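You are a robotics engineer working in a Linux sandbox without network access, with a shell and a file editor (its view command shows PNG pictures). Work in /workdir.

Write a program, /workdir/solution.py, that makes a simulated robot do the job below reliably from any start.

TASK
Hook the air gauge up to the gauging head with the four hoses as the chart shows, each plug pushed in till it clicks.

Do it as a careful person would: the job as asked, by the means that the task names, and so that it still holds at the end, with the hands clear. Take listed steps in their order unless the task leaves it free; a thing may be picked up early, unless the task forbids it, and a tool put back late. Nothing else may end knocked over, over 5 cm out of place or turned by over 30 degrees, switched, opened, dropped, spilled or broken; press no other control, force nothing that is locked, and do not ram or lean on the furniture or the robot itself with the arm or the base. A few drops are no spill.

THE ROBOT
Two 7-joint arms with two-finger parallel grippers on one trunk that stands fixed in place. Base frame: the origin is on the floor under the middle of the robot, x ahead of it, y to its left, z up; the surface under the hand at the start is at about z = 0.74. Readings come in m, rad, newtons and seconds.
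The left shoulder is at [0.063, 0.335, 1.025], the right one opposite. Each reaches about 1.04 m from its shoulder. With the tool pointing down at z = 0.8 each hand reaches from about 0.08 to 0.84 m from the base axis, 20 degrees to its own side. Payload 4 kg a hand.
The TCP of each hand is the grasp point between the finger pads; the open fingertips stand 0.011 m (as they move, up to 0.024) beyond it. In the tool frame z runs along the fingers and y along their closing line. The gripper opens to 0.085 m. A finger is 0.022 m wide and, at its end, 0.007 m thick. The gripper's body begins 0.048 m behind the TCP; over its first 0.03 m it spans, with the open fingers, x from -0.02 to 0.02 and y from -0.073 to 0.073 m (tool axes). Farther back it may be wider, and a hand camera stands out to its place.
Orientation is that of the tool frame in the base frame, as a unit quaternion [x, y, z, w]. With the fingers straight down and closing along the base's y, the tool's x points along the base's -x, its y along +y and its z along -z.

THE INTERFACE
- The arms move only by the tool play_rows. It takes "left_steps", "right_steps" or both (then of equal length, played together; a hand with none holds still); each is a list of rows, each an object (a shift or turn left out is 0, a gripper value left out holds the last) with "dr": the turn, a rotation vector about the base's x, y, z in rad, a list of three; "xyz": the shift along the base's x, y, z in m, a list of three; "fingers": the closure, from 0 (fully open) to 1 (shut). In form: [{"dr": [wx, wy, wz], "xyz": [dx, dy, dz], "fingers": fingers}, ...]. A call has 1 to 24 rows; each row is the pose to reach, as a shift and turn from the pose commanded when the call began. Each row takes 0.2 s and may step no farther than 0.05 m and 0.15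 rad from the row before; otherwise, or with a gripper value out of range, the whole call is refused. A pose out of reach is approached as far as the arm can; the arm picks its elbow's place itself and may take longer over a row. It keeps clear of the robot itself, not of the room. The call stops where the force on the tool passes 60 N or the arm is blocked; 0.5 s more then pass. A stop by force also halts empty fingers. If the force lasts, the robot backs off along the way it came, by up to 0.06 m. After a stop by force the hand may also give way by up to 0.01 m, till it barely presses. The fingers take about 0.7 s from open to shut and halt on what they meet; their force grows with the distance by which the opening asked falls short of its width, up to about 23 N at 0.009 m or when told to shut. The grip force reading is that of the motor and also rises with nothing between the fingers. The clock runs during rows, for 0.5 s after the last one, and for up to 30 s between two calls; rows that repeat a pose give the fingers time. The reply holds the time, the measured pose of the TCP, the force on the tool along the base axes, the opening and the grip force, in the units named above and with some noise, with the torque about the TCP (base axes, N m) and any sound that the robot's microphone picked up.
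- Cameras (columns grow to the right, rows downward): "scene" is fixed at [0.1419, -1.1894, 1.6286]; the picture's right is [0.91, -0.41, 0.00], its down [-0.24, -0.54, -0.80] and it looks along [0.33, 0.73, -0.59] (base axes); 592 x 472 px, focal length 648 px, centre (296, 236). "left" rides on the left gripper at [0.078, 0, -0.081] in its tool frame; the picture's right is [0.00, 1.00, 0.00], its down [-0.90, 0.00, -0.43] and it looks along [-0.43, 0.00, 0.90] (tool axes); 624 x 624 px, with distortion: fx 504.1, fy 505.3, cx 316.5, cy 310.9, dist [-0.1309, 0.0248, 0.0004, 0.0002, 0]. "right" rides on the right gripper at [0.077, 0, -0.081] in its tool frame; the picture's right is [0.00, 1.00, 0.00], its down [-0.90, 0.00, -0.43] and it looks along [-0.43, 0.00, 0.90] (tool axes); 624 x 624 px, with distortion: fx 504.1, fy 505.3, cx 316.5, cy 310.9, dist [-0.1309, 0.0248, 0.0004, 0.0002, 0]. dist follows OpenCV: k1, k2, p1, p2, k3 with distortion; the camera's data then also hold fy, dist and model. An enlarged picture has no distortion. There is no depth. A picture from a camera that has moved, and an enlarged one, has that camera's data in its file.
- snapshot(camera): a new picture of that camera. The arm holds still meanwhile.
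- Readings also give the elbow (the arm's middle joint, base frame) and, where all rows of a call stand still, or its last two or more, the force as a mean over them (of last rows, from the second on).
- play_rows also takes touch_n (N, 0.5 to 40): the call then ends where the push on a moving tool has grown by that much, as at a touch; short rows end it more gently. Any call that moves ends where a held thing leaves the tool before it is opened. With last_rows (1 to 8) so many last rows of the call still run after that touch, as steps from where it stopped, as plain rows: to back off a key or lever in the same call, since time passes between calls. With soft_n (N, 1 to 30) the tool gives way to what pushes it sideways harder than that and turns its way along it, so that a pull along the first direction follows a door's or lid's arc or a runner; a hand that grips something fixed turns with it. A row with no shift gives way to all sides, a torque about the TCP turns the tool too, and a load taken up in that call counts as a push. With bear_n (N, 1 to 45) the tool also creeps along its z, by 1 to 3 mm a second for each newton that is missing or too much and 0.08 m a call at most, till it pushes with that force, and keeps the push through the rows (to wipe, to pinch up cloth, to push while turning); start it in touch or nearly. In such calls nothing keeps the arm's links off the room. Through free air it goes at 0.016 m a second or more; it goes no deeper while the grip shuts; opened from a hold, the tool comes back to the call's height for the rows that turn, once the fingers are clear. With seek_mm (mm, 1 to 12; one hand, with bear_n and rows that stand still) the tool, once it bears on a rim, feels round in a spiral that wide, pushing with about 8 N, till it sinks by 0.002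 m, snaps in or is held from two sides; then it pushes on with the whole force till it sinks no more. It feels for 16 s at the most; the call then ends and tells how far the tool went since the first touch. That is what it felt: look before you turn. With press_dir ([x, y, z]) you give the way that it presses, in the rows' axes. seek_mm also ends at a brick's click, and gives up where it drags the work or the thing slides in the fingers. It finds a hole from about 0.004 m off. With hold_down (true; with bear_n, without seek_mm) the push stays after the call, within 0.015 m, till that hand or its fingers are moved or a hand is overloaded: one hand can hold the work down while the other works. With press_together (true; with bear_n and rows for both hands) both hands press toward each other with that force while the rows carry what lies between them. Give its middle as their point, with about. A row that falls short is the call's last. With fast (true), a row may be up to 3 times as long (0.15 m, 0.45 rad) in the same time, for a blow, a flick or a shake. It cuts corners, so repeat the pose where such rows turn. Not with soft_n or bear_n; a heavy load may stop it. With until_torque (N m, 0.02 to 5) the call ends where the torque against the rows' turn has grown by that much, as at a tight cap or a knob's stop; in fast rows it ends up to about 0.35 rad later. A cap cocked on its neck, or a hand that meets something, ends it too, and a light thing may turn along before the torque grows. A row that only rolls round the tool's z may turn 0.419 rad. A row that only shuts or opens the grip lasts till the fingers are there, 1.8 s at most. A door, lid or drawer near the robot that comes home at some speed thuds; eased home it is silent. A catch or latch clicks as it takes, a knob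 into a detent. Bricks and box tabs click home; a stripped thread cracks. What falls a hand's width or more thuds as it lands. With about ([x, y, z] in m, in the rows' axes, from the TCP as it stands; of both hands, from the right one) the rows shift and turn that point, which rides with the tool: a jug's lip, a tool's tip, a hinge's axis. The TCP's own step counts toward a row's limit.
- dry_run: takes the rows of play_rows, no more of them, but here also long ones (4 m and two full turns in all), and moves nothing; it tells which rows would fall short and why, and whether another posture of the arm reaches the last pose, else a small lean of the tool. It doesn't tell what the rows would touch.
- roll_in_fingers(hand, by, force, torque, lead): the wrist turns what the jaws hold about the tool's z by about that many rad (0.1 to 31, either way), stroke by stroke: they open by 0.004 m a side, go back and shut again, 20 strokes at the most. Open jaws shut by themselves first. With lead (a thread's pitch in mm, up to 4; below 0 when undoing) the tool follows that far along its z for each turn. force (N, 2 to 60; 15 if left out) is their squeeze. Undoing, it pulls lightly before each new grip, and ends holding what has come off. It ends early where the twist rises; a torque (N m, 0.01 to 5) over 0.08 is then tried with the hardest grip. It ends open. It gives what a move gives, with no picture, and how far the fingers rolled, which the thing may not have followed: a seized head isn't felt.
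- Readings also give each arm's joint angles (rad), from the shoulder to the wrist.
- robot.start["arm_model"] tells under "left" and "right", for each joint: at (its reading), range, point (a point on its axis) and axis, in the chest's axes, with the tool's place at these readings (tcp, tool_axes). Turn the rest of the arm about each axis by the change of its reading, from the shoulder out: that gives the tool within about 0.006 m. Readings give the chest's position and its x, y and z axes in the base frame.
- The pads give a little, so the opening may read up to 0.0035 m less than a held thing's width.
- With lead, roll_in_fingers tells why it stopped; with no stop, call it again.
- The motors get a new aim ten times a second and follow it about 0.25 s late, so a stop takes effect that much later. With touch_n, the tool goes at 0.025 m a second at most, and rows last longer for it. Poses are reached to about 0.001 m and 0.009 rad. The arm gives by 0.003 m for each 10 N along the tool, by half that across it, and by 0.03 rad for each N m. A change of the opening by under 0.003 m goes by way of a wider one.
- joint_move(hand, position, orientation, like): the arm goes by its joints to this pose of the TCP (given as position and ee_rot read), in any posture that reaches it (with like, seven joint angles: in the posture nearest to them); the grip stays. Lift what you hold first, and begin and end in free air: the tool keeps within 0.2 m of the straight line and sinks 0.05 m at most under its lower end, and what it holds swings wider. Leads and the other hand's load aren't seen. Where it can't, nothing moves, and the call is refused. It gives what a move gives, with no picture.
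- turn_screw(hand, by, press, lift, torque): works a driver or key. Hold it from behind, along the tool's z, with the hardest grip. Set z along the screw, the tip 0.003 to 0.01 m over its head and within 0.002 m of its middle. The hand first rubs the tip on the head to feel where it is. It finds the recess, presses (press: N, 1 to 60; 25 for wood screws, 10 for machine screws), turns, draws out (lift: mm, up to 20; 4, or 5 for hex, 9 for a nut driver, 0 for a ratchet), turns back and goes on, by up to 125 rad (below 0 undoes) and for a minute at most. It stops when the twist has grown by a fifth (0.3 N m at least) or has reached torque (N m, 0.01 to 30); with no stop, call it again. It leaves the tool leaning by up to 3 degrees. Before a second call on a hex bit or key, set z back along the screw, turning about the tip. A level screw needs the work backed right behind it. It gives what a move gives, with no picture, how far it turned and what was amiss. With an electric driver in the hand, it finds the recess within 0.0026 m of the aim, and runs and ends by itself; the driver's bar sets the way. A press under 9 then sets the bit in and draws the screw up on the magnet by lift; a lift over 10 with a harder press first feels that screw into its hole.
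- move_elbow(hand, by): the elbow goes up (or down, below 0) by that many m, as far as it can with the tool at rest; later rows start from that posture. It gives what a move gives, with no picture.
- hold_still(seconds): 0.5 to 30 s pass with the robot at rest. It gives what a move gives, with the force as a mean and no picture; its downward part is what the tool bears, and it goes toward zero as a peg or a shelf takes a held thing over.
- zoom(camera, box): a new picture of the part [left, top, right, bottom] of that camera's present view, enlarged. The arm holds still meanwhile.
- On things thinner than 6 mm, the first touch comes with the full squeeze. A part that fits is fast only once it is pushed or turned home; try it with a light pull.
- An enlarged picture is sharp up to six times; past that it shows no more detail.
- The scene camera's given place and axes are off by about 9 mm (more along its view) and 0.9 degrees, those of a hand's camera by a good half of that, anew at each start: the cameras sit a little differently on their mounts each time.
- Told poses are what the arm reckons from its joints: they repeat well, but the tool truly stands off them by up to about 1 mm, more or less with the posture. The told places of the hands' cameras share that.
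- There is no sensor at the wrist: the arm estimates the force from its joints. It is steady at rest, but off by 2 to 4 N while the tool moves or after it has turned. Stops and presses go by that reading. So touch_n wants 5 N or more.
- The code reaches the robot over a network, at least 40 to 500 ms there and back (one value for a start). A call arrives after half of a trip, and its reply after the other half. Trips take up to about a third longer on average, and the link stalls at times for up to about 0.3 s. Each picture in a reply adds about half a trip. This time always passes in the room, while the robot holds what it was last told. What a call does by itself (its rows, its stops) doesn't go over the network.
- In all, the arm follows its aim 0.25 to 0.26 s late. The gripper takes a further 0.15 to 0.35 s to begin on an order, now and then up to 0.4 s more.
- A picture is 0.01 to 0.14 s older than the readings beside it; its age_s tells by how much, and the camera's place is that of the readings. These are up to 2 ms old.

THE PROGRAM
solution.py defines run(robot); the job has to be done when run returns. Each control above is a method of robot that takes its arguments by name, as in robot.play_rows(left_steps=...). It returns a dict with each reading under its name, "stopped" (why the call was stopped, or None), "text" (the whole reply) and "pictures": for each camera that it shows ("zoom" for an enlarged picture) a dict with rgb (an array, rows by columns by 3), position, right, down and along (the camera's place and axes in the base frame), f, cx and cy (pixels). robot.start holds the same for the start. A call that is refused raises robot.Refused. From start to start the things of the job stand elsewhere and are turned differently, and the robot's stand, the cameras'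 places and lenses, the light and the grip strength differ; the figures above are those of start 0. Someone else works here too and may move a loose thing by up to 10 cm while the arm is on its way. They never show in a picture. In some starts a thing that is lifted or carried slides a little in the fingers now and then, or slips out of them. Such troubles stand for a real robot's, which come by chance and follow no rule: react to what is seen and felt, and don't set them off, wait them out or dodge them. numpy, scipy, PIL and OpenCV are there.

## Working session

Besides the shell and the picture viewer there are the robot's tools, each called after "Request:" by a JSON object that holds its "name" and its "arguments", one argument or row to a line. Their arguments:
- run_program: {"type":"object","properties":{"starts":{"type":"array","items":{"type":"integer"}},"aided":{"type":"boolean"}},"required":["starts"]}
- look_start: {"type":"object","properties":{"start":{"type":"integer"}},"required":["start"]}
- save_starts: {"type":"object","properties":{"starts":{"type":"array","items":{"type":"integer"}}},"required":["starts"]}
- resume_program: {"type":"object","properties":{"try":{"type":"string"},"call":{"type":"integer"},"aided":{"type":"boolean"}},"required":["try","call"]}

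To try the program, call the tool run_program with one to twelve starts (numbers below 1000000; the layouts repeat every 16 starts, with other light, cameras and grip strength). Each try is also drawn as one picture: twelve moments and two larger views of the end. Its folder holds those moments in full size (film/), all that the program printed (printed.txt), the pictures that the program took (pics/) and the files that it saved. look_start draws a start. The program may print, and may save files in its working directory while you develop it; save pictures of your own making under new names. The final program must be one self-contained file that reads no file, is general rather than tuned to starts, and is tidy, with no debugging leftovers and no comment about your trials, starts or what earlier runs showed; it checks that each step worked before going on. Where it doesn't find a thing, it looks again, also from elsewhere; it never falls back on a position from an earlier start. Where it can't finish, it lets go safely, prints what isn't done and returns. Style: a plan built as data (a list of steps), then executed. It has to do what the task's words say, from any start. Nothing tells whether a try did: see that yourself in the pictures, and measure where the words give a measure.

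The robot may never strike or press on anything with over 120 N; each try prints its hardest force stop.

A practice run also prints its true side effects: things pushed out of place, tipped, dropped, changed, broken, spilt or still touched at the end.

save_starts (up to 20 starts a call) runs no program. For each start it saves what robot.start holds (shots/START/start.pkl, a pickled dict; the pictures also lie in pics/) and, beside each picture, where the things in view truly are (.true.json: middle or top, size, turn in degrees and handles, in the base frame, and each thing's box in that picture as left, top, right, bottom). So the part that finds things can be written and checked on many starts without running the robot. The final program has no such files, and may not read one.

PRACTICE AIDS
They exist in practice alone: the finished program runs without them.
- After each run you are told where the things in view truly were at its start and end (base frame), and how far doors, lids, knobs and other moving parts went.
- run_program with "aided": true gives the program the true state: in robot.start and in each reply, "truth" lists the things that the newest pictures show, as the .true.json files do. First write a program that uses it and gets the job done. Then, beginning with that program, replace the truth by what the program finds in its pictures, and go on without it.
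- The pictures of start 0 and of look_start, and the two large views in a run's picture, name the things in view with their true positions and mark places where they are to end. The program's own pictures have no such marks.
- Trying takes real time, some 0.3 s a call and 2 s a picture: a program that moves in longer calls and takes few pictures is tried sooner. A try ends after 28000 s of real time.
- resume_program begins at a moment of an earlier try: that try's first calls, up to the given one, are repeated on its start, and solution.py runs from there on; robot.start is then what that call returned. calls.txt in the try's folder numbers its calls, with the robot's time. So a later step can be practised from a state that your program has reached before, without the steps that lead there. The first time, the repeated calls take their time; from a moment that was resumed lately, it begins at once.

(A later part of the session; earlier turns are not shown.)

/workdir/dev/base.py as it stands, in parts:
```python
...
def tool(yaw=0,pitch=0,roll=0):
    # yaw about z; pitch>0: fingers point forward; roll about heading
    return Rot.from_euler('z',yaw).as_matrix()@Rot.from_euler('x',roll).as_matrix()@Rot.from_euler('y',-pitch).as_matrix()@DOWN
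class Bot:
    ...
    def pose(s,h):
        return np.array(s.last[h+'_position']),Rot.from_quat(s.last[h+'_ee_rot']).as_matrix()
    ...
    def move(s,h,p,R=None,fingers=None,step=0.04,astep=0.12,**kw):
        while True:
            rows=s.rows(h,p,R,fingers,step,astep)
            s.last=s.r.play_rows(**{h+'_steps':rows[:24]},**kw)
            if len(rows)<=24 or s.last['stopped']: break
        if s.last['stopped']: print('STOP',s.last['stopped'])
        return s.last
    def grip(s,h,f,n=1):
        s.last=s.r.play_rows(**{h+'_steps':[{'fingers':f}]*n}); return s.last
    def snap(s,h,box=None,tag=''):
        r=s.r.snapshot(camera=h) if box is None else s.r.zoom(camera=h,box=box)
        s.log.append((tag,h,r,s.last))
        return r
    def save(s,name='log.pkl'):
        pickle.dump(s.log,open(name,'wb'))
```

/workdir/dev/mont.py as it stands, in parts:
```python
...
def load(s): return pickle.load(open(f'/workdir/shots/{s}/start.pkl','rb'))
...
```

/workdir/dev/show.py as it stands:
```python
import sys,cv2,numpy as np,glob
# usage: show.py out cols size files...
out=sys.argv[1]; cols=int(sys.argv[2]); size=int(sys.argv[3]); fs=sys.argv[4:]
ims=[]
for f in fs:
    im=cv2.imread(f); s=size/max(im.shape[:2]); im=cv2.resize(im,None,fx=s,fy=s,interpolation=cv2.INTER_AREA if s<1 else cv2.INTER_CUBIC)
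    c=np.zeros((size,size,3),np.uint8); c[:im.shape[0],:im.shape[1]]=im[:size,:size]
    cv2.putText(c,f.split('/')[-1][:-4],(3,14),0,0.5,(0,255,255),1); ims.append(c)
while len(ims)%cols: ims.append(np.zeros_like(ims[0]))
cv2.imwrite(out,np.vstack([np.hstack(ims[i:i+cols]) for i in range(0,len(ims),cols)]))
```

Request:
{"name": "run_program", "arguments": {
  "starts": [0],
  "aided": true
}}

```text
start 0: the program ran to its end; ended at 29 s after 31 calls; force stops 0; side effects: ag green hose a is still touched; ag head is still touched; picture: runs/003_start0/film.png
truly, at the start (base frame, m): red hose middle [0.54, -0.318, 0.743]; red plug middle [0.689, -0.329, 0.747], turned -107.0 degrees; red plug middle [0.67, -0.391, 0.747], turned -107.0 degrees; blue hose middle [0.493, 0.311, 0.743]; blue plug middle [0.626, 0.38, 0.747], turned -75.0 degrees; blue plug middle [0.643, 0.318, 0.747], turned -75.0 degrees; yellow hose middle [0.344, 0.225, 0.744]; yellow plug middle [0.479, 0.29, 0.747], turned -76.0 degrees; yellow plug middle [0.494, 0.227, 0.747], turned -77.0 degrees; green hose middle [0.378, -0.539, 0.743]; green plug middle [0.493, -0.443, 0.747], turned -63.0 degrees; green plug middle [0.522, -0.5, 0.747], turned -63.0 degrees; gauging head middle [0.622, -0.178, 0.816], turned -101.0 degrees; air gauge middle [0.601, 0.065, 0.9], turned -93.0 degrees
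truly, at the end (base frame, m): red hose middle [0.54, -0.318, 0.743]; red plug middle [0.689, -0.329, 0.747], turned -107.0 degrees; red plug middle [0.67, -0.391, 0.747], turned -107.0 degrees; blue hose middle [0.493, 0.311, 0.743]; blue plug middle [0.626, 0.38, 0.747], turned -75.0 degrees; blue plug middle [0.643, 0.318, 0.747], turned -75.0 degrees; yellow hose middle [0.344, 0.225, 0.744]; yellow plug middle [0.479, 0.29, 0.747], turned -76.0 degrees; yellow plug middle [0.494, 0.227, 0.747], turned -77.0 degrees; green hose middle [0.393, -0.239, 0.752]; green plug middle [0.542, -0.138, 0.781], turned -101.0 degrees; green plug middle [0.484, -0.425, 0.747], turned -139.0 degrees; gauging head middle [0.622, -0.178, 0.816], turned -101.0 degrees; air gauge middle [0.601, 0.065, 0.9], turned -93.0 degrees; hook-up chart middle [0.89, -0.357, 0.873], turned -86.0 degrees
, -0.1, 0.04] 0.034 0.1 stopped in row 1 (right hand): the force on the tool changed by as much as was asked; the commanded pose now lies on the row's line, as far along as the tool got ["stopped in row 1 (right hand): the force on the tool changed by as much as was asked; the commanded pose now lies on the row's line, as far along as the tool got"]
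9.4 [0.4926, -0.4423, 0.765] [-0.7, -0.6, -1.0] [0.15, -0.17, 0.07] 0.034 0.0 None []
11.0 [0.4926, -0.4425, 0.7652] [-0.6, -0.7, -1.0] [0.16, -0.12, 0.02] 0.014 23.1 None []
12.3 [0.4939, -0.4429, 0.8205] [-0.4, 2.5, -1.3] [-0.44, -0.21, -0.15] 0.014 23.4 None []
16.8 [0.4808, -0.1278, 0.8201] [-0.8, -0.8, -0.4] [0.3, -0.09, 0.21] 0.014 22.6 None []
18.4 [0.5248, -0.1358, 0.8] [-2.4, -1.2, -0.1] [0.29, -0.44, 0.23] 0.014 23.1 None []
[{'name': 'green plug', 'centre': [0.523, -0.134, 0.782], 'size': [0.014, 0.014, 0.051], 'yaw': -101.0, 'tilt': 90, 'foot_top_z': [0.774, 0.789]}, {'name': 'green plug', 'centre': [0.484, -0.425, 0.747], 'size': [0.014, 0.014, 0.051], 'yaw': -139.0, 'tilt': 90, 'foot_top_z': [0.74, 0.754]}]
19.7 [0.5308, -0.1355, 0.8005] [-1.4, 0.5, -1.7] [-0.03, -0.33, 0.34] 0.014 22.5 None []
20.5 [0.5313, -0.1378, 0.8011] [-1.5, 0.1, -1.2] [0.02, -0.31, 0.34] 0.014 22.4 None []
21.4 [0.5346, -0.1373, 0.8002] [-2.5, 0.6, -0.1] [-0.06, -0.47, 0.32] 0.014 22.6 None []
22.2 [0.5354, -0.1381, 0.8001] [-3.3, 0.5, -0.3] [-0.07, -0.46, 0.26] 0.014 23.0 None []
23.1 [0.5375, -0.1377, 0.7995] [-4.8, 0.7, -3.0] [-0.16, -0.29, 0.3] 0.014 22.3 None []
23.9 [0.5387, -0.138, 0.7996] [-6.4, 1.8, -5.3] [-0.19, -0.14, 0.38] 0.014 22.9 None []
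24.7 [0.5411, -0.1385, 0.7992] [-7.6, 0.9, -6.5] [-0.06, -0.17, 0.38] 0.014 22.9 None []
25.5 [0.5418, -0.1389, 0.7995] [-11.3, 1.9, -7.9] [-0.02, -0.11, 0.36] 0.014 22.5 None []
26.4 [0.5431, -0.1389, 0.7994] [-16.3, 2.7, -7.8] [-0.13, -0.02, 0.33] 0.014 23.1 None []
27.2 [0.5432, -0.1389, 0.7994] [-23.3, 4.3, -8.3] [-0.19, -0.26, 0.18] 0.014 22.4 None []
28.1 [0.5434, -0.1389, 0.7993] [-36.4, 3.3, -6.5] [-0.13, -0.78, 0.04] 0.0137 22.8 None []
[{'name': 'green plug', 'centre': [0.542, -0.138, 0.781], 'size': [0.014, 0.014, 0.051], 'yaw': -101.0, 'tilt': 88, 'foot_top_z': [0.772, 0.789]}, {'name': 'green plug', 'centre': [0.484, -0.425, 0.747], 'size': [0.014, 0.014, 0.051], 'yaw': -139.0, 'tilt': 90, 'foot_top_z': [0.74, 0.754]}, {'name': 'gauging head', 'centre': [0.622, -0.178, 0.816], 'size': [0.21, 0.14, 0.153], 'yaw': -101.0, 'tilt': 0, 'foot_top_z': [0.74, 0.893]}]
```

```bash
cd /workdir; d=$(ls -d runs/* | tail -1); cat $d/printed.txt; python3 dev/show.py dev/a.png 4 400 $(ls $d/pics/*.png | grep -v 000_)
```

```text
7.0 [0.4938, -0.4418, 0.7754] [1.3, 1.1, 0.7] [-0.21, 0.04, -0.24] 0.034 0.0 None []
STOP stopped in row 1 (right hand): the force on the tool changed by as much as was asked; the commanded pose now lies on the row's line, as far along as the tool got
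8.5 [0.4934, -0.4439, 0.7636] [-1.0, 0.0, 1.4] [0.03, -0.1, 0.04] 0.034 0.1 stopped in row 1 (right hand): the force on the tool changed by as much as was asked; the commanded pose now lies on the row's line, as far along as the tool got ["stopped in row 1 (right hand): the force on the tool changed by as much as was asked; the commanded pose now lies on the row's line, as far along as the tool got"]
9.4 [0.4926, -0.4423, 0.765] [-0.7, -0.6, -1.0] [0.15, -0.17, 0.07] 0.034 0.0 None []
11.0 [0.4926, -0.4425, 0.7652] [-0.6, -0.7, -1.0] [0.16, -0.12, 0.02] 0.014 23.1 None []
12.3 [0.4939, -0.4429, 0.8205] [-0.4, 2.5, -1.3] [-0.44, -0.21, -0.15] 0.014 23.4 None []
16.8 [0.4808, -0.1278, 0.8201] [-0.8, -0.8, -0.4] [0.3, -0.09, 0.21] 0.014 22.6 None []
18.4 [0.5248, -0.1358, 0.8] [-2.4, -1.2, -0.1] [0.29, -0.44, 0.23] 0.014 23.1 None []
[{'name': 'green plug', 'centre': [0.523, -0.134, 0.782], 'size': [0.014, 0.014, 0.051], 'yaw': -101.0, 'tilt': 90, 'foot_top_z': [0.774, 0.789]}, {'name': 'green plug', 'centre': [0.484, -0.425, 0.747], 'size': [0.014, 0.014, 0.051], 'yaw': -139.0, 'tilt': 90, 'foot_top_z': [0.74, 0.754]}]
19.7 [0.5308, -0.1355, 0.8005] [-1.4, 0.5, -1.7] [-0.03, -0.33, 0.34] 0.014 22.5 None []
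20.5 [0.5313, -0.1378, 0.8011] [-1.5, 0.1, -1.2] [0.02, -0.31, 0.34] 0.014 22.4 None []
21.4 [0.5346, -0.1373, 0.8002] [-2.5, 0.6, -0.1] [-0.06, -0.47, 0.32] 0.014 22.6 None []
22.2 [0.5354, -0.1381, 0.8001] [-3.3, 0.5, -0.3] [-0.07, -0.46, 0.26] 0.014 23.0 None []
23.1 [0.5375, -0.1377, 0.7995] [-4.8, 0.7, -3.0] [-0.16, -0.29, 0.3] 0.014 22.3 None []
23.9 [0.5387, -0.138, 0.7996] [-6.4, 1.8, -5.3] [-0.19, -0.14, 0.38] 0.014 22.9 None []
24.7 [0.5411, -0.1385, 0.7992] [-7.6, 0.9, -6.5] [-0.06, -0.17, 0.38] 0.014 22.9 None []
25.5 [0.5418, -0.1389, 0.7995] [-11.3, 1.9, -7.9] [-0.02, -0.11, 0.36] 0.014 22.5 None []
26.4 [0.5431, -0.1389, 0.7994] [-16.3, 2.7, -7.8] [-0.13, -0.02, 0.33] 0.014 23.1 None []
27.2 [0.5432, -0.1389, 0.7994] [-23.3, 4.3, -8.3] [-0.19, -0.26, 0.18] 0.014 22.4 None []
28.1 [0.5434, -0.1389, 0.7993] [-36.4, 3.3, -6.5] [-0.13, -0.78, 0.04] 0.0137 22.8 None []
[{'name': 'green plug', 'centre': [0.542, -0.138, 0.781], 'size': [0.014, 0.014, 0.051], 'yaw': -101.0, 'tilt': 88, 'foot_top_z': [0.772, 0.789]}, {'name': 'green plug', 'centre': [0.484, -0.425, 0.747], 'size': [0.014, 0.014, 0.051], 'yaw': -139.0, 'tilt': 90, 'foot_top_z': [0.74, 0.754]}, {'name': 'gauging head', 'centre': [0.622, -0.178, 0.816], 'size': [0.21, 0.14, 0.153], 'yaw': -101.0, 'tilt': 0, 'foot_top_z': [0.74, 0.893]}]
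```

View /workdir/dev/a.png

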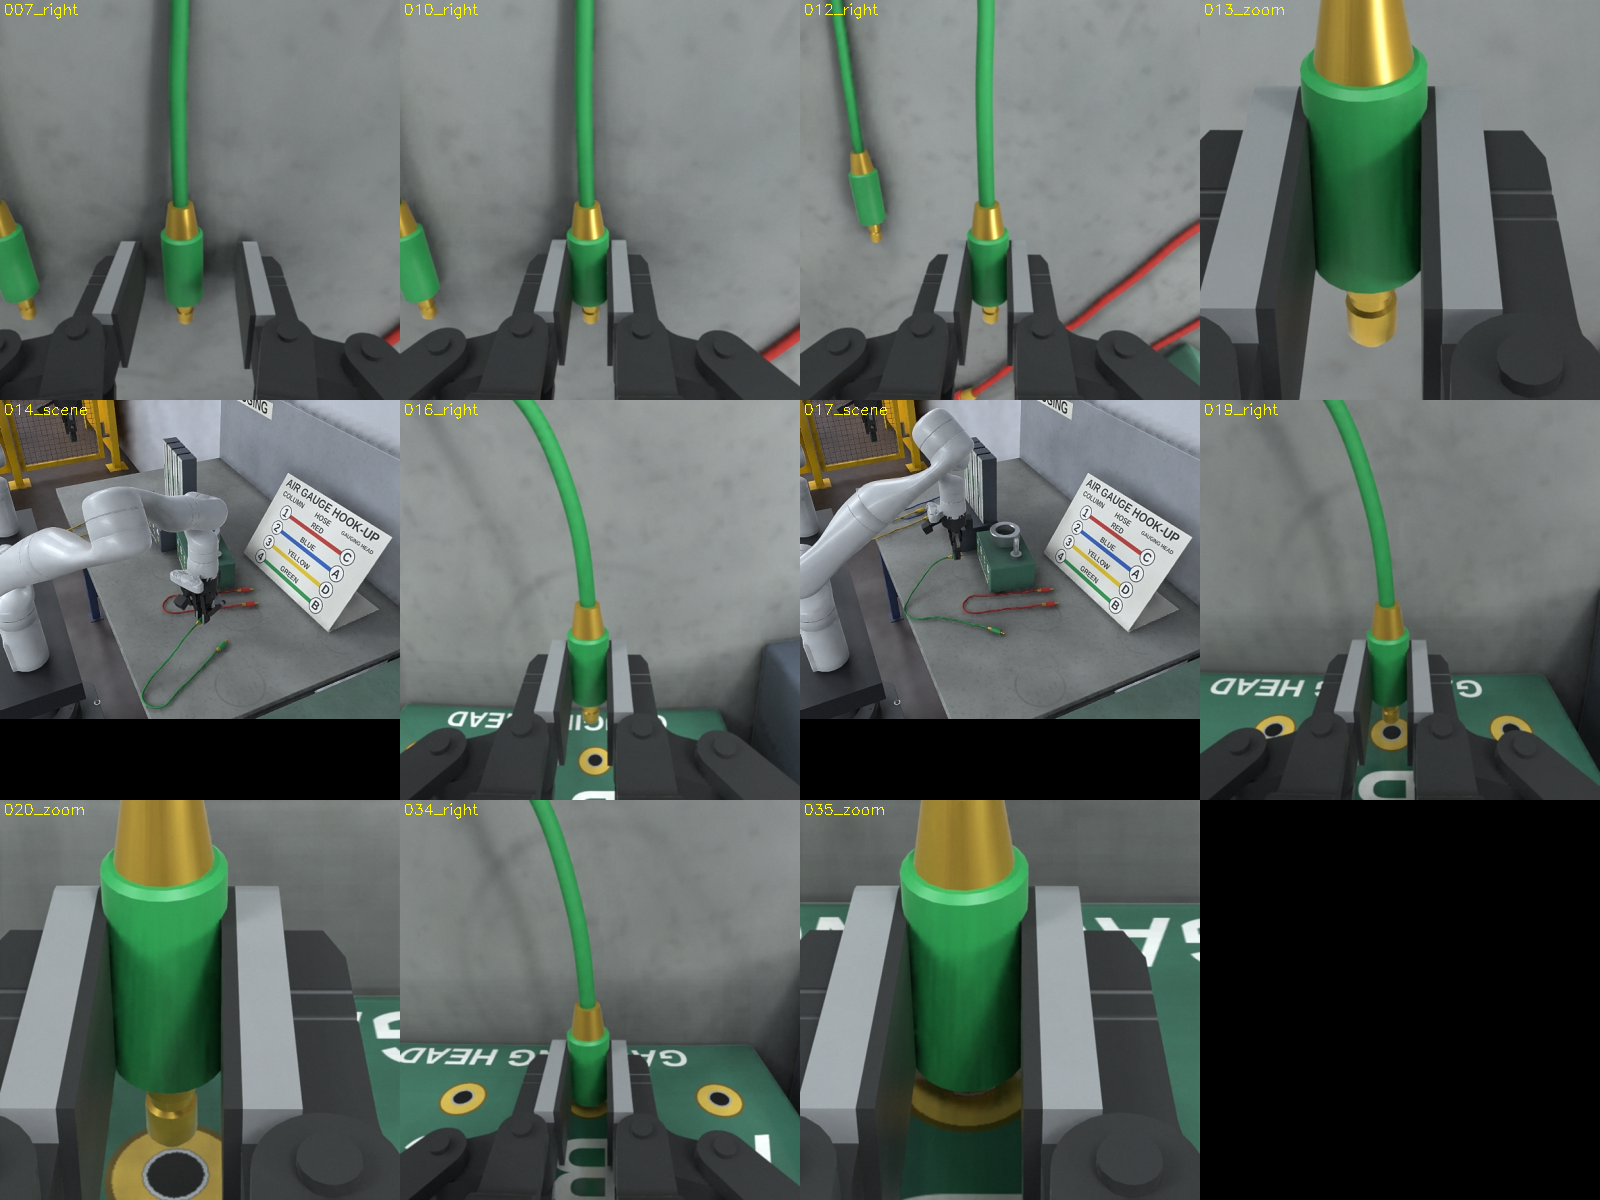

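View /workdir/runs/003_start0/film.png

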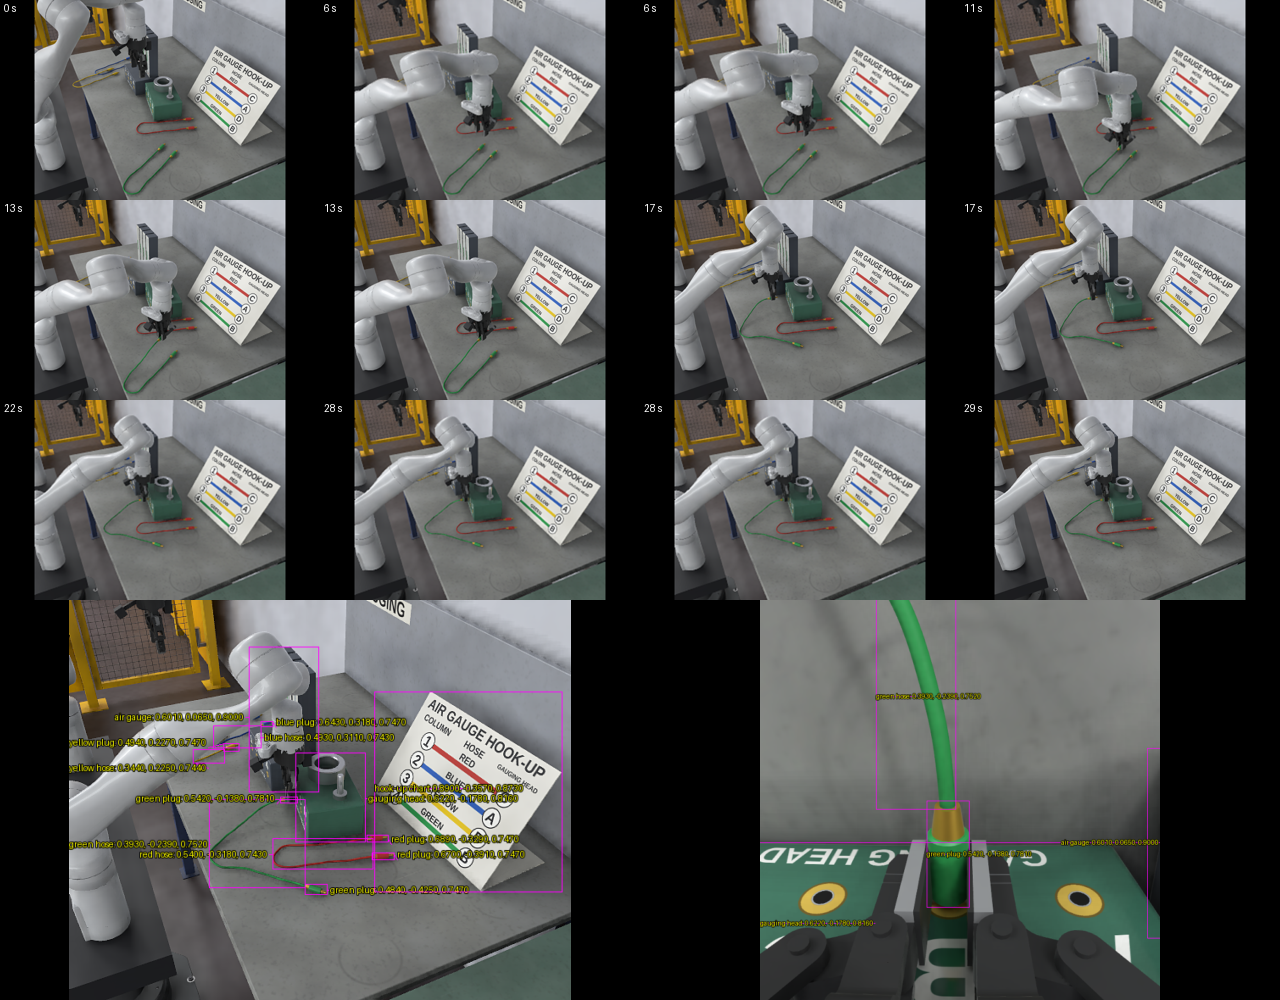

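```bash
cd /workdir; cat >> dev/base.py <<'E'
def brief(r,h):
    extra=[l[:150] for l in r['text'].split('\n') if not l.startswith(('left_','right_','chest','t:','stopped')) and 'joints allow' not in l]
    print(r['t'],r[h+'_position'],r[h+'_ft_force'],r[h+'_wrist_torque'],r[h+'_opening'],r[h+'_grip_force'],(r['stopped'] or '')[:60],extra)
def tr(r,name):
    print([(t['centre'],t.get('yaw'),t.get('tilt')) for t in r['truth'] if t['name'] in name])
E
cat dev/base.py > solution.py; cat >> solution.py <<'E'
def run(robot):
    b=Bot(robot); h='right'; tilt=np.radians(20)
    b.move('left',[0.35,0.35,1.05],tool())
    R=tool(np.radians(27),tilt); n=np.array([np.cos(np.radians(27)),np.sin(np.radians(27)),0])
    g=np.array([0.493,-0.443,0.747])-0.002*n
    off=0.0195
    p=g-R[:,2]*off
    b.move(h,p+[0,0,0.08],R,fingers=0.6)
    brief(b.move(h,p+[0,0,0.01],R),h)
    brief(b.move(h,p+[0,0,-0.01],R,touch_n=8),h)
    brief(b.move(h,b.pose(h)[0]+[0,0,0.001],R),h)
    brief(b.grip(h,1),h)
    p=b.pose(h)[0]; rel=R.T@(g+0.002*n-p); print('rel',rel)
    brief(b.move(h,p+[0,0,0.06],R),h)
    r=b.snap(h,[212,330,412,530]); tr(r,['green plug'])
    yaw=np.radians(-11); n=np.array([np.cos(yaw),np.sin(yaw),0]); R=tool(yaw,tilt)
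    port=np.array([0.5597,-0.1424,0.782])-R@rel
    brief(b.move(h,port-0.08*n+[0,0,0.02],R,step=0.02),h)
    brief(b.move(h,port-0.035*n,R,step=0.02),h)
    r=b.snap(h); b.snap(h,[212,330,412,530]); tr(r,['green plug'])
    for i in range(14):
        brief(b.move(h,port+(-0.028+i*0.002)*n,R),h)
        if np.dot(b.last[h+'_ft_force'],n)<-25: break
    r=b.snap(h); b.snap(h,[212,330,412,530]); tr(r,['green plug','gauging head'])
    for i in range(10):
        brief(b.move(h,port+(-0.012-i*0.001)*n,R),h)
    r=b.snap(h,[212,330,412,530]); tr(r,['green plug','gauging head'])
    b.save()
E
```

```text
(no output)
```

Request:
{"name": "run_program", "arguments": {
  "starts": [0],
  "aided": true
}}

```text
start 0: the program ran to its end; ended at 37 s after 37 calls; force stops 0; side effects: ag green hose a is still touched; picture: runs/004_start0/film.png
truly, at the start (base frame, m): red hose middle [0.54, -0.318, 0.743]; red plug middle [0.689, -0.329, 0.747], turned -107.0 degrees; red plug middle [0.67, -0.391, 0.747], turned -107.0 degrees; blue hose middle [0.493, 0.311, 0.743]; blue plug middle [0.626, 0.38, 0.747], turned -75.0 degrees; blue plug middle [0.643, 0.318, 0.747], turned -75.0 degrees; yellow hose middle [0.344, 0.225, 0.744]; yellow plug middle [0.479, 0.29, 0.747], turned -76.0 degrees; yellow plug middle [0.494, 0.227, 0.747], turned -77.0 degrees; green hose middle [0.378, -0.539, 0.743]; green plug middle [0.493, -0.443, 0.747], turned -63.0 degrees; green plug middle [0.522, -0.5, 0.747], turned -63.0 degrees; gauging head middle [0.622, -0.178, 0.816], turned -101.0 degrees; air gauge middle [0.601, 0.065, 0.9], turned -93.0 degrees
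truly, at the end (base frame, m): red hose middle [0.54, -0.318, 0.743]; red plug middle [0.689, -0.329, 0.747], turned -107.0 degrees; red plug middle [0.67, -0.391, 0.747], turned -107.0 degrees; blue hose middle [0.493, 0.311, 0.743]; blue plug middle [0.626, 0.38, 0.747], turned -75.0 degrees; blue plug middle [0.643, 0.318, 0.747], turned -75.0 degrees; yellow hose middle [0.344, 0.225, 0.744]; yellow plug middle [0.479, 0.29, 0.747], turned -76.0 degrees; yellow plug middle [0.494, 0.227, 0.747], turned -77.0 degrees; green hose middle [0.388, -0.24, 0.75]; green plug middle [0.53, -0.138, 0.777], turned -99.0 degrees; green plug middle [0.484, -0.424, 0.747], turned -141.0 degrees; gauging head middle [0.622, -0.178, 0.816], turned -101.0 degrees; air gauge middle [0.601, 0.065, 0.9], turned -93.0 degrees; hook-up chart middle [0.89, -0.357, 0.873], turned -86.0 degrees
[0.4852, -0.4477, 0.827] [-0.8, 0.9, -1.0] [-0.13, -0.27, -0.16] 0.014 22.4  []
[([0.492, -0.443, 0.807], -63.0, 90), ([0.522, -0.501, 0.747], -62.0, 90)]
16.3 [0.4731, -0.1251, 0.8211] [-1.4, 0.8, -0.2] [0.03, -0.31, 0.18] 0.014 22.6  []
17.5 [0.5177, -0.1354, 0.8013] [-1.1, 1.5, -0.7] [-0.15, -0.29, 0.19] 0.014 23.2  []
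[([0.524, -0.136, 0.781], -101.0, 90), ([0.485, -0.425, 0.747], -139.0, 90)]
18.8 [0.5244, -0.1359, 0.8016] [-0.9, 1.3, -1.5] [-0.1, -0.22, 0.2] 0.014 22.5  []
19.6 [0.5251, -0.1356, 0.8016] [-1.0, 1.7, -1.5] [-0.2, -0.26, 0.22] 0.014 22.4  []
20.5 [0.5271, -0.1358, 0.802] [-3.3, 1.3, -2.3] [-0.1, -0.12, 0.25] 0.014 22.6  []
21.3 [0.5298, -0.1366, 0.8013] [-4.5, 2.6, -1.3] [-0.14, -0.16, 0.26] 0.014 23.0  []
22.2 [0.5318, -0.1369, 0.8014] [-5.0, 2.3, -1.3] [-0.08, -0.21, 0.21] 0.014 22.5  []
23.0 [0.5325, -0.137, 0.8013] [-6.3, 4.2, -1.7] [-0.14, -0.18, 0.29] 0.014 22.9  []
23.8 [0.5338, -0.1371, 0.8017] [-10.3, 4.3, -2.3] [-0.16, -0.07, 0.32] 0.014 23.1  []
24.7 [0.5348, -0.1377, 0.8011] [-14.6, 4.0, -3.0] [-0.07, -0.11, 0.37] 0.014 22.9  []
25.5 [0.5392, -0.1384, 0.8006] [-16.9, 4.4, -4.1] [0.09, -0.18, 0.38] 0.014 23.1  ['heard: snap']
26.3 [0.54, -0.1385, 0.8007] [-18.3, 5.0, -4.4] [0.01, -0.09, 0.35] 0.014 22.4  []
27.2 [0.5404, -0.1386, 0.8007] [-23.1, 6.6, -4.6] [-0.02, 0.05, 0.23] 0.014 23.4  []
28.0 [0.5405, -0.1386, 0.8007] [-31.8, 7.0, -3.0] [-0.05, 0.25, 0.18] 0.014 22.9  []
[([0.545, -0.138, 0.78], -100.0, 89), ([0.485, -0.425, 0.747], -139.0, 90), ([0.622, -0.178, 0.816], -101.0, 0)]
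29.2 [0.5405, -0.1386, 0.8007] [-30.7, 6.9, -5.4] [0.04, 0.22, 0.2] 0.014 22.6  []
30.1 [0.5404, -0.1385, 0.8006] [-27.6, 8.6, -8.7] [0.12, 0.2, 0.26] 0.014 22.6  []
30.9 [0.5403, -0.1385, 0.8005] [-22.7, 9.6, -11.5] [0.1, 0.2, 0.29] 0.014 22.8  []
31.8 [0.5402, -0.1386, 0.8005] [-14.5, 10.2, -16.7] [0.15, 0.12, 0.41] 0.014 22.9  []
32.6 [0.5397, -0.1389, 0.8022] [-9.5, 10.3, -18.1] [0.1, -0.28, 0.44] 0.014 22.5  []
33.5 [0.5397, -0.1392, 0.8034] [-1.0, 10.4, -17.2] [0.14, -0.52, 0.36] 0.014 22.9  []
34.3 [0.539, -0.1388, 0.8047] [6.2, 9.7, -13.7] [0.2, -0.79, 0.36] 0.014 22.4  []
35.3 [0.5373, -0.1392, 0.806] [14.0, 6.5, -9.4] [0.22, -0.74, 0.4] 0.014 22.7  []
36.1 [0.5341, -0.139, 0.8048] [16.1, 4.1, -2.3] [0.11, -0.63, 0.39] 0.014 22.7  []
37.0 [0.5217, -0.1376, 0.8] [-2.0, 1.3, -0.9] [-0.11, -0.35, 0.17] 0.014 22.8  ['heard: pop']
[([0.53, -0.138, 0.777], -99.0, 91), ([0.484, -0.424, 0.747], -141.0, 90), ([0.622, -0.178, 0.816], -101.0, 0)]
```

```bash
cd /workdir; d=$(ls -d runs/* | tail -1); head -26 $d/printed.txt; python3 dev/show.py dev/a.png 3 400 $(ls $d/pics/*.png | grep -v 000_)
```

```text
7.1 [0.485, -0.4469, 0.7752] [1.2, 0.5, -0.4] [-0.13, 0.03, -0.15] 0.034 0.0  []
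STOP stopped in row 1 (right hand): the force on the tool changed by as much as was asked; the commanded pose now lies on the row's line, as far along as the tool got
8.6 [0.4855, -0.4472, 0.7656] [-0.8, -0.1, 0.7] [0.04, -0.06, -0.02] 0.034 0.1 stopped in row 1 (right hand): the force on the tool changed []
9.4 [0.4857, -0.447, 0.7667] [-0.5, -0.4, -0.7] [0.14, -0.18, 0.02] 0.034 0.1  []
10.9 [0.4858, -0.447, 0.7667] [-0.6, -0.3, -0.6] [0.13, -0.18, -0.05] 0.014 23.1  []
rel [-0.00099701  0.00029529  0.02132718]
11.9 [0.4852, -0.4477, 0.827] [-0.8, 0.9, -1.0] [-0.13, -0.27, -0.16] 0.014 22.4  []
[([0.492, -0.443, 0.807], -63.0, 90), ([0.522, -0.501, 0.747], -62.0, 90)]
16.3 [0.4731, -0.1251, 0.8211] [-1.4, 0.8, -0.2] [0.03, -0.31, 0.18] 0.014 22.6  []
17.5 [0.5177, -0.1354, 0.8013] [-1.1, 1.5, -0.7] [-0.15, -0.29, 0.19] 0.014 23.2  []
[([0.524, -0.136, 0.781], -101.0, 90), ([0.485, -0.425, 0.747], -139.0, 90)]
18.8 [0.5244, -0.1359, 0.8016] [-0.9, 1.3, -1.5] [-0.1, -0.22, 0.2] 0.014 22.5  []
19.6 [0.5251, -0.1356, 0.8016] [-1.0, 1.7, -1.5] [-0.2, -0.26, 0.22] 0.014 22.4  []
20.5 [0.5271, -0.1358, 0.802] [-3.3, 1.3, -2.3] [-0.1, -0.12, 0.25] 0.014 22.6  []
21.3 [0.5298, -0.1366, 0.8013] [-4.5, 2.6, -1.3] [-0.14, -0.16, 0.26] 0.014 23.0  []
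22.2 [0.5318, -0.1369, 0.8014] [-5.0, 2.3, -1.3] [-0.08, -0.21, 0.21] 0.014 22.5  []
23.0 [0.5325, -0.137, 0.8013] [-6.3, 4.2, -1.7] [-0.14, -0.18, 0.29] 0.014 22.9  []
23.8 [0.5338, -0.1371, 0.8017] [-10.3, 4.3, -2.3] [-0.16, -0.07, 0.32] 0.014 23.1  []
24.7 [0.5348, -0.1377, 0.8011] [-14.6, 4.0, -3.0] [-0.07, -0.11, 0.37] 0.014 22.9  []
25.5 [0.5392, -0.1384, 0.8006] [-16.9, 4.4, -4.1] [0.09, -0.18, 0.38] 0.014 23.1  ['heard: snap']
26.3 [0.54, -0.1385, 0.8007] [-18.3, 5.0, -4.4] [0.01, -0.09, 0.35] 0.014 22.4  []
27.2 [0.5404, -0.1386, 0.8007] [-23.1, 6.6, -4.6] [-0.02, 0.05, 0.23] 0.014 23.4  []
28.0 [0.5405, -0.1386, 0.8007] [-31.8, 7.0, -3.0] [-0.05, 0.25, 0.18] 0.014 22.9  []
[([0.545, -0.138, 0.78], -100.0, 89), ([0.485, -0.425, 0.747], -139.0, 90), ([0.622, -0.178, 0.816], -101.0, 0)]
29.2 [0.5405, -0.1386, 0.8007] [-30.7, 6.9, -5.4] [0.04, 0.22, 0.2] 0.014 22.6  []
30.1 [0.5404, -0.1385, 0.8006] [-27.6, 8.6, -8.7] [0.12, 0.2, 0.26] 0.014 22.6  []
```

View /workdir/dev/a.png

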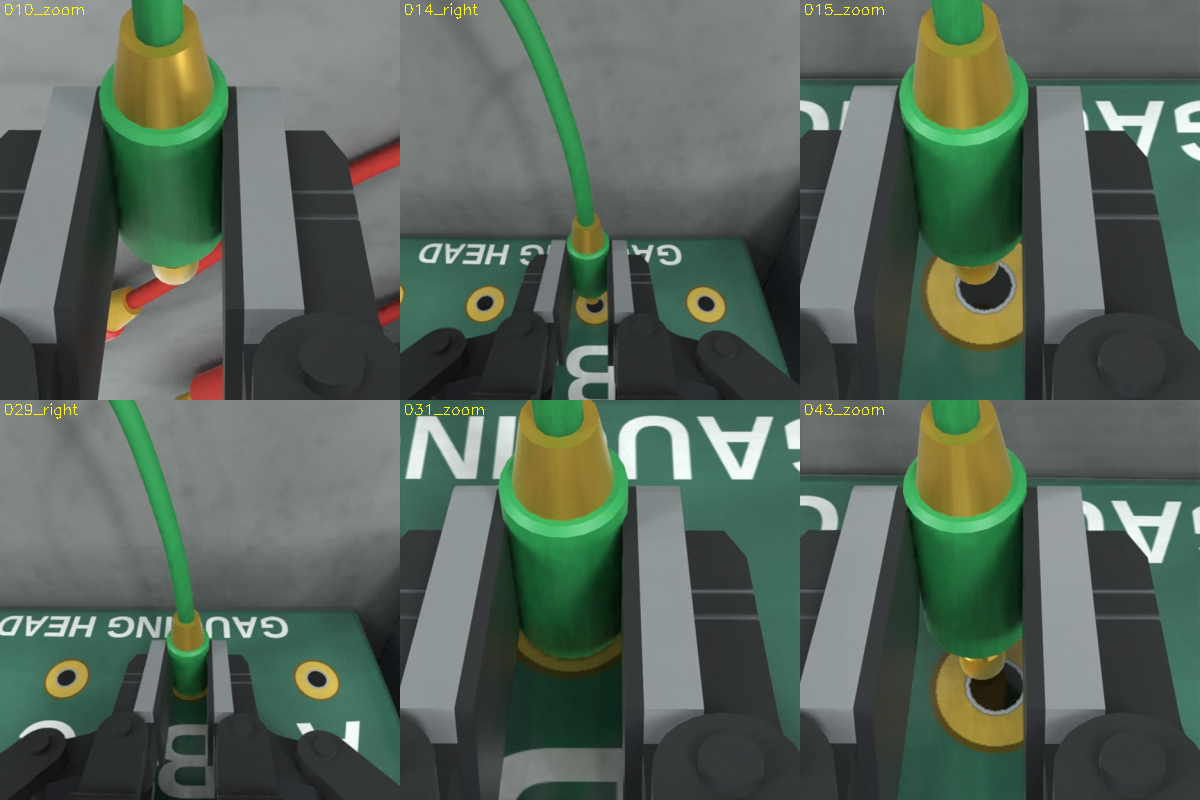

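```bash
cd /workdir; pip list 2>/dev/null | head -30; cat > dev/geo2.py <<'E'
import pickle,numpy as np,cv2
from scipy.spatial.transform import Rotation as Rot
cal=np.array([0.0051,0.0007,0.0082,-0.0107,-0.0037,-0.0019])
def cam(p):
    Rc=np.array([p['right'],p['down'],p['along']]).T
    return p['position']+Rc@cal[:3],Rc@Rot.from_rotvec(cal[3:]).as_matrix()
def proj(p,P):
    c,R=cam(p); q=(np.asarray(P,float)-c)@R; x=q[...,0]/q[...,2]; y=q[...,1]/q[...,2]
    k=p.get('dist',[0]*5); r2=x*x+y*y; g=1+k[0]*r2+k[1]*r2*r2
    return np.stack([p['f']*(x*g+2*k[2]*x*y+k[3]*(r2+2*x*x))+p['cx'],p.get('fy',p['f'])*(y*g+k[2]*(r2+2*y*y)+2*k[3]*x*y)+p['cy']],-1)
def rect(p,o,u,v,w,h,res):
    a,b=np.meshgrid(np.arange(w)*res,np.arange(h)*res)
    P=o+a[...,None]*u+b[...,None]*v; uv=proj(p,P).astype(np.float32)
    return cv2.remap(p['rgb'],uv[...,0],uv[...,1],cv2.INTER_LINEAR)
def pic(e): return list(e[2]['pictures'].values())[0]
if __name__=='__main__':
    log=pickle.load(open('runs/002_start0/log.pkl','rb'))
    p=pic(log[11]); a=np.radians(27); n=np.array([np.cos(a),np.sin(a),0]); s=np.array([-n[1],n[0],0])
    im=rect(p,np.array([0.493,-0.443,0.747])-0.04*n+0.015*s,n,-s,1600,600,0.00005)
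    for i in range(0,1600,100):
        cv2.line(im,(i,0),(i,600),(255,255,255),1); cv2.putText(im,str(i//20-40),(i+2,15),0,0.5,(255,255,255),1)
    for i in range(0,600,20): cv2.line(im,(0,i),(1600 if i%100==0 else 10,i),(255,255,255),1)
    ims=[im]
    row=[]
    for e,o,a in [(log[4],[0.555,-0.167,0.782],-11),(log[6],[0.5335,0.0673,0.782],-2.8)]:
        p=pic(e); a=np.radians(a); s=np.array([-np.sin(a),np.cos(a),0]); z=np.array([0,0,1.])
        im=rect(p,np.array(o)+0.12*s+0.075*z,-s,-z,800,420,0.0003)
        for i in range(-110,120,10): cv2.line(im,(int(400+i/0.3),0),(int(400+i/0.3),10 if i%50 else 420),(255,0,255),1)
        for i in range(-40,80,10): cv2.line(im,(0,int(250-i/0.3)),(10 if i%50 else 800,int(250-i/0.3)),(255,0,255),1)
        row.append(im)
    ims.append(np.hstack(row))
    cv2.imwrite('dev/a.png',np.vstack(ims)[:,:,::-1])
E
python3 dev/geo2.py; python3 - <<'E'
import json,glob
seen={}
for s in range(16):
    for c in ['scene','left','right']:
        for t in json.load(open(f'/workdir/shots/{s}/pics/000_{c}.true.json'))['things']:
            if 'chart' in t['name']: seen[s]=t
for s,t in seen.items(): print(s,t['centre'],t['yaw'],t['size'],t['foot_top_z'])
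E
```

```text
(no output)
```

View /workdir/dev/a.png

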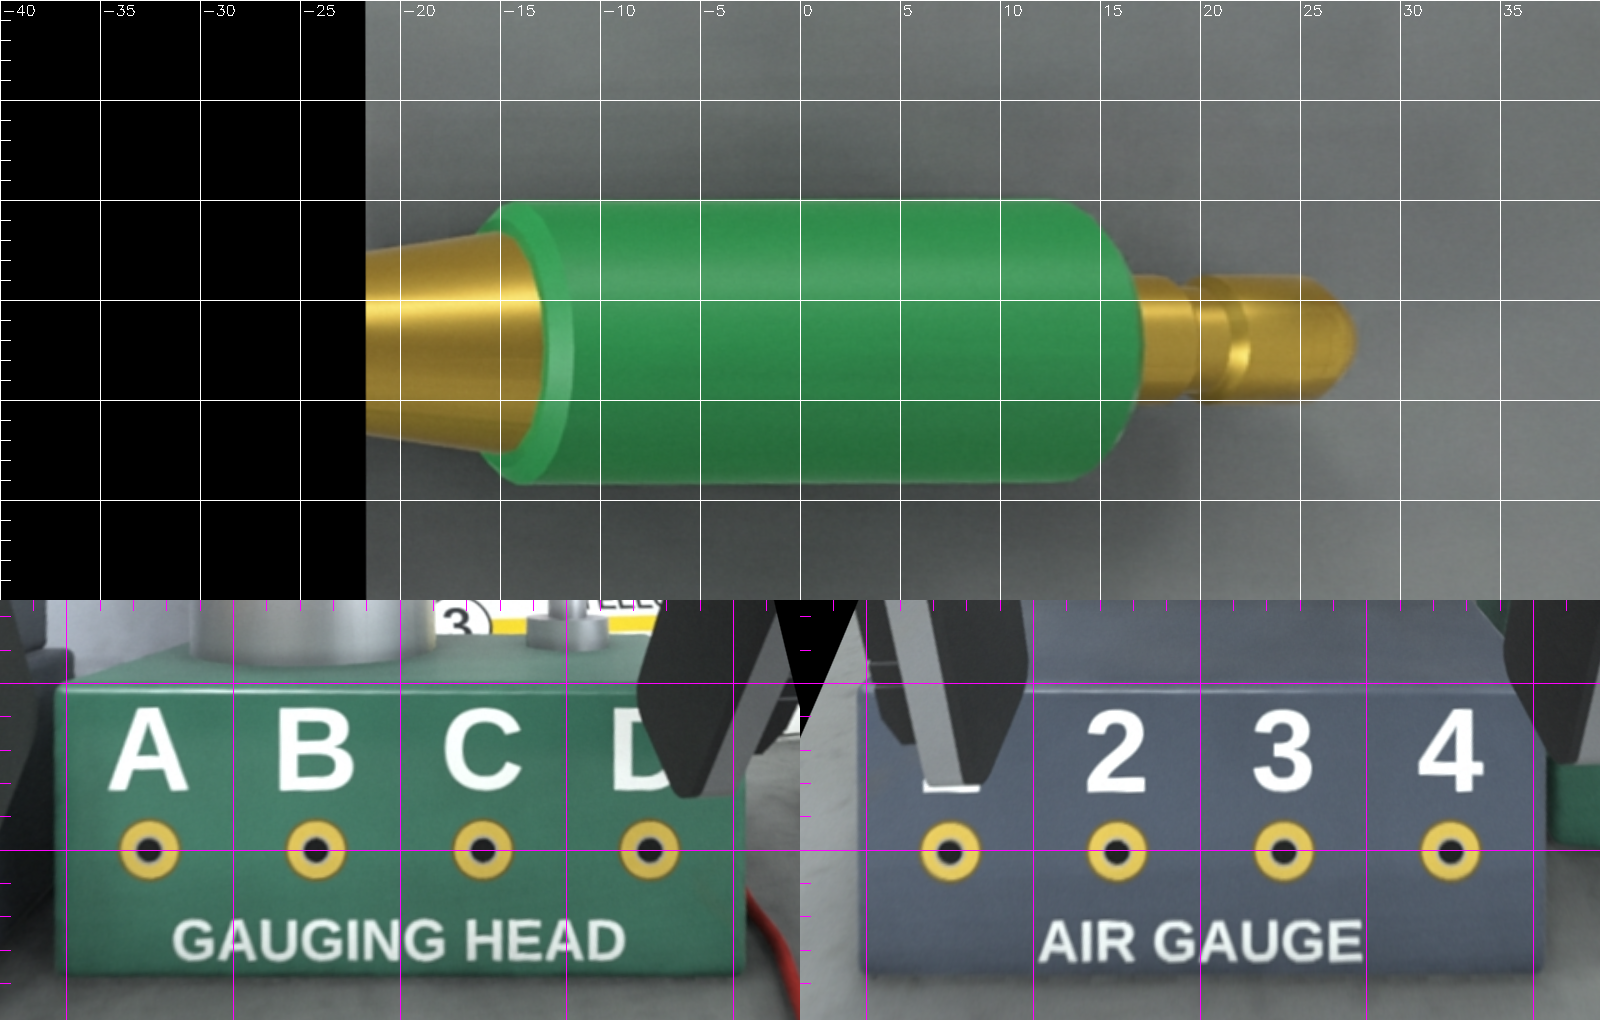

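```bash
cd /workdir; mkdir -p src; cat > src/a_base.py <<'E'
import cv2
import numpy as np
from scipy.optimize import least_squares, linear_sum_assignment
from scipy.spatial.transform import Rotation as Rot

UP = np.array([0.0, 0.0, 1.0])
BENCH_Z = 0.74
PORT_HEIGHT, PORT_PITCH, RING_RADIUS, BORE_RADIUS = 0.040, 0.050, 0.009, 0.004
SIDE = {"left": 1.0, "right": -1.0}


def unit(v):
    return np.asarray(v, float) / np.linalg.norm(v)


def heading(yaw):
    return np.array([np.cos(yaw), np.sin(yaw), 0.0])


def tool_axes(yaw=0.0, lean=0.0, roll=0.0):
    """Fingers down, then leaning ahead, rolled about the heading and turned to that heading."""
    return Rot.from_euler("ZXY", [yaw, roll, -lean]).as_matrix() @ np.diag([-1.0, 1.0, -1.0])


class View:
    """A picture with its camera, corrected by the mounting error (shift, turn) found for it."""

    def __init__(self, picture, mount=np.zeros(6)):
        self.picture = picture
        self.rgb = picture["rgb"].astype(np.float32)
        self.told_at = np.asarray(picture["position"], float)
        self.told_axes = np.array([picture["right"], picture["down"], picture["along"]], float).T
        self.focal = np.array([picture["f"], picture.get("fy", picture["f"])], float)
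        self.centre = np.array([picture["cx"], picture["cy"]], float)
        self.dist = np.asarray(picture.get("dist", np.zeros(5)), float)
        self.set_mount(mount)

    def set_mount(self, mount):
        self.at = self.told_at + self.told_axes @ mount[:3]
        self.axes = self.told_axes @ Rot.from_rotvec(mount[3:]).as_matrix()

    def project(self, points):
        q = (np.asarray(points, float) - self.at) @ self.axes
        depth = np.maximum(q[..., 2], 1e-4)
        x, y = np.clip(q[..., 0] / depth, -1.3, 1.3), np.clip(q[..., 1] / depth, -1.3, 1.3)
        k1, k2, p1, p2, k3 = self.dist
        r2 = x * x + y * y
        gain = 1 + r2 * (k1 + r2 * (k2 + r2 * k3))
        return np.stack([x * gain + 2 * p1 * x * y + p2 * (r2 + 2 * x * x),
                         y * gain + p1 * (r2 + 2 * y * y) + 2 * p2 * x * y], -1) * self.focal + self.centre

    def rays(self, pixels):
        flat = (np.asarray(pixels, float).reshape(-1, 1, 2) - self.centre) / self.focal
        flat = cv2.undistortPointsIter(flat, np.eye(3), self.dist, None, None, (3, 30, 1e-10)).reshape(-1, 2)
        return np.c_[flat, np.ones(len(flat))] @ self.axes.T

    def on_level(self, pixels, z):
        rays = self.rays(pixels)
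        return self.at + rays * ((z - self.at[2]) / np.minimum(rays[:, 2], -1e-6))[:, None]

    def shows(self, points, margin=0):
        pixels = self.project(points)
        return np.all((pixels >= margin) & (pixels <= np.array(self.rgb.shape[1::-1]) - 1 - margin), -1)

    def sample(self, pixels, image=None):
        pixels = np.asarray(pixels, np.float32)
        return cv2.remap(self.rgb if image is None else image, pixels[..., 0], pixels[..., 1], cv2.INTER_LINEAR)

    def patch(self, origin, across, down, half, step, image=None):
        """The plane through origin, seen square on."""
        a, b = np.meshgrid(np.arange(-half[0], half[0] + 1) * step, np.arange(-half[1], half[1] + 1) * step)
        return self.sample(self.project(origin + a[..., None] * across + b[..., None] * down), image)
E
cat > dev/collect.py <<'E'
import pickle
def run(robot):
    b=Bot(robot); log=[]
    def tool2(y,l,r): return tool_axes(y,l,r)
    truth={t['name']:t for t in robot.start['truth']}
    def go(h,p,R):
        b.move(h,p,R); b.last=robot.play_rows(**{h+'_steps':[{}]*2})
        if np.linalg.norm(np.array(b.last[h+'_position'])-p)>0.005: print('short',h,p,b.last[h+'_position'])
    def snap(h,tag,box=None):
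        r=b.snap(h,box,tag)
        for t in r['truth']: truth[t['name']]=t
    for h in SIDE:
        p=b.pose(h)[0]; b.move(h,[0.33,p[1],max(p[2],1.1)])
    for h,s in SIDE.items(): b.move(h,[0.33,0.38*s,1.1],tool2(0,0,0))
    for h,s in SIDE.items():
        go(h,[0.36,0.08*s,0.98],tool2(0,0.35,0)); snap(h,'first')
        t=truth['air gauge' if h=='left' else 'gauging head']; yaw=np.radians(t['yaw']+90)
        face=np.r_[t['centre'][:2],0.78]-0.07*heading(yaw)
        for dy,lean,roll,dist in [(0,0.0,0,0.24),(0.55,0.3,0,0.26),(0,0.65,0,0.25),(-0.55,0.3,0,0.26),(0,0.3,0.35*s,0.26),(0,0.3,-0.35*s,0.26)]:
            R=tool2(yaw+dy,lean,roll)
            look=R@unit([-0.5,0,0.87]); p=face-dist*look-R@np.array([0.078,0,-0.081])
            go(h,p,R); snap(h,'cal')
        go(h,[0.36,0.2*s,1.05],tool2(0,0,0))
        go(h,[0.42,0.36*s,1.08],tool2(0,0,0)); snap(h,'top')
        if h=='right':
            go(h,[0.5,-0.3,1.08],tool2(0,0.5,0)); snap(h,'chart')
        go(h,[0.58,0.42*s,1.08],tool2(0,0,0)); snap(h,'top')
        go(h,[0.33,0.38*s,1.1],tool2(0,0,0))
    b.save()
E
cat src/a_base.py dev/base.py dev/collect.py > solution.py
```

```text
(no output)
```

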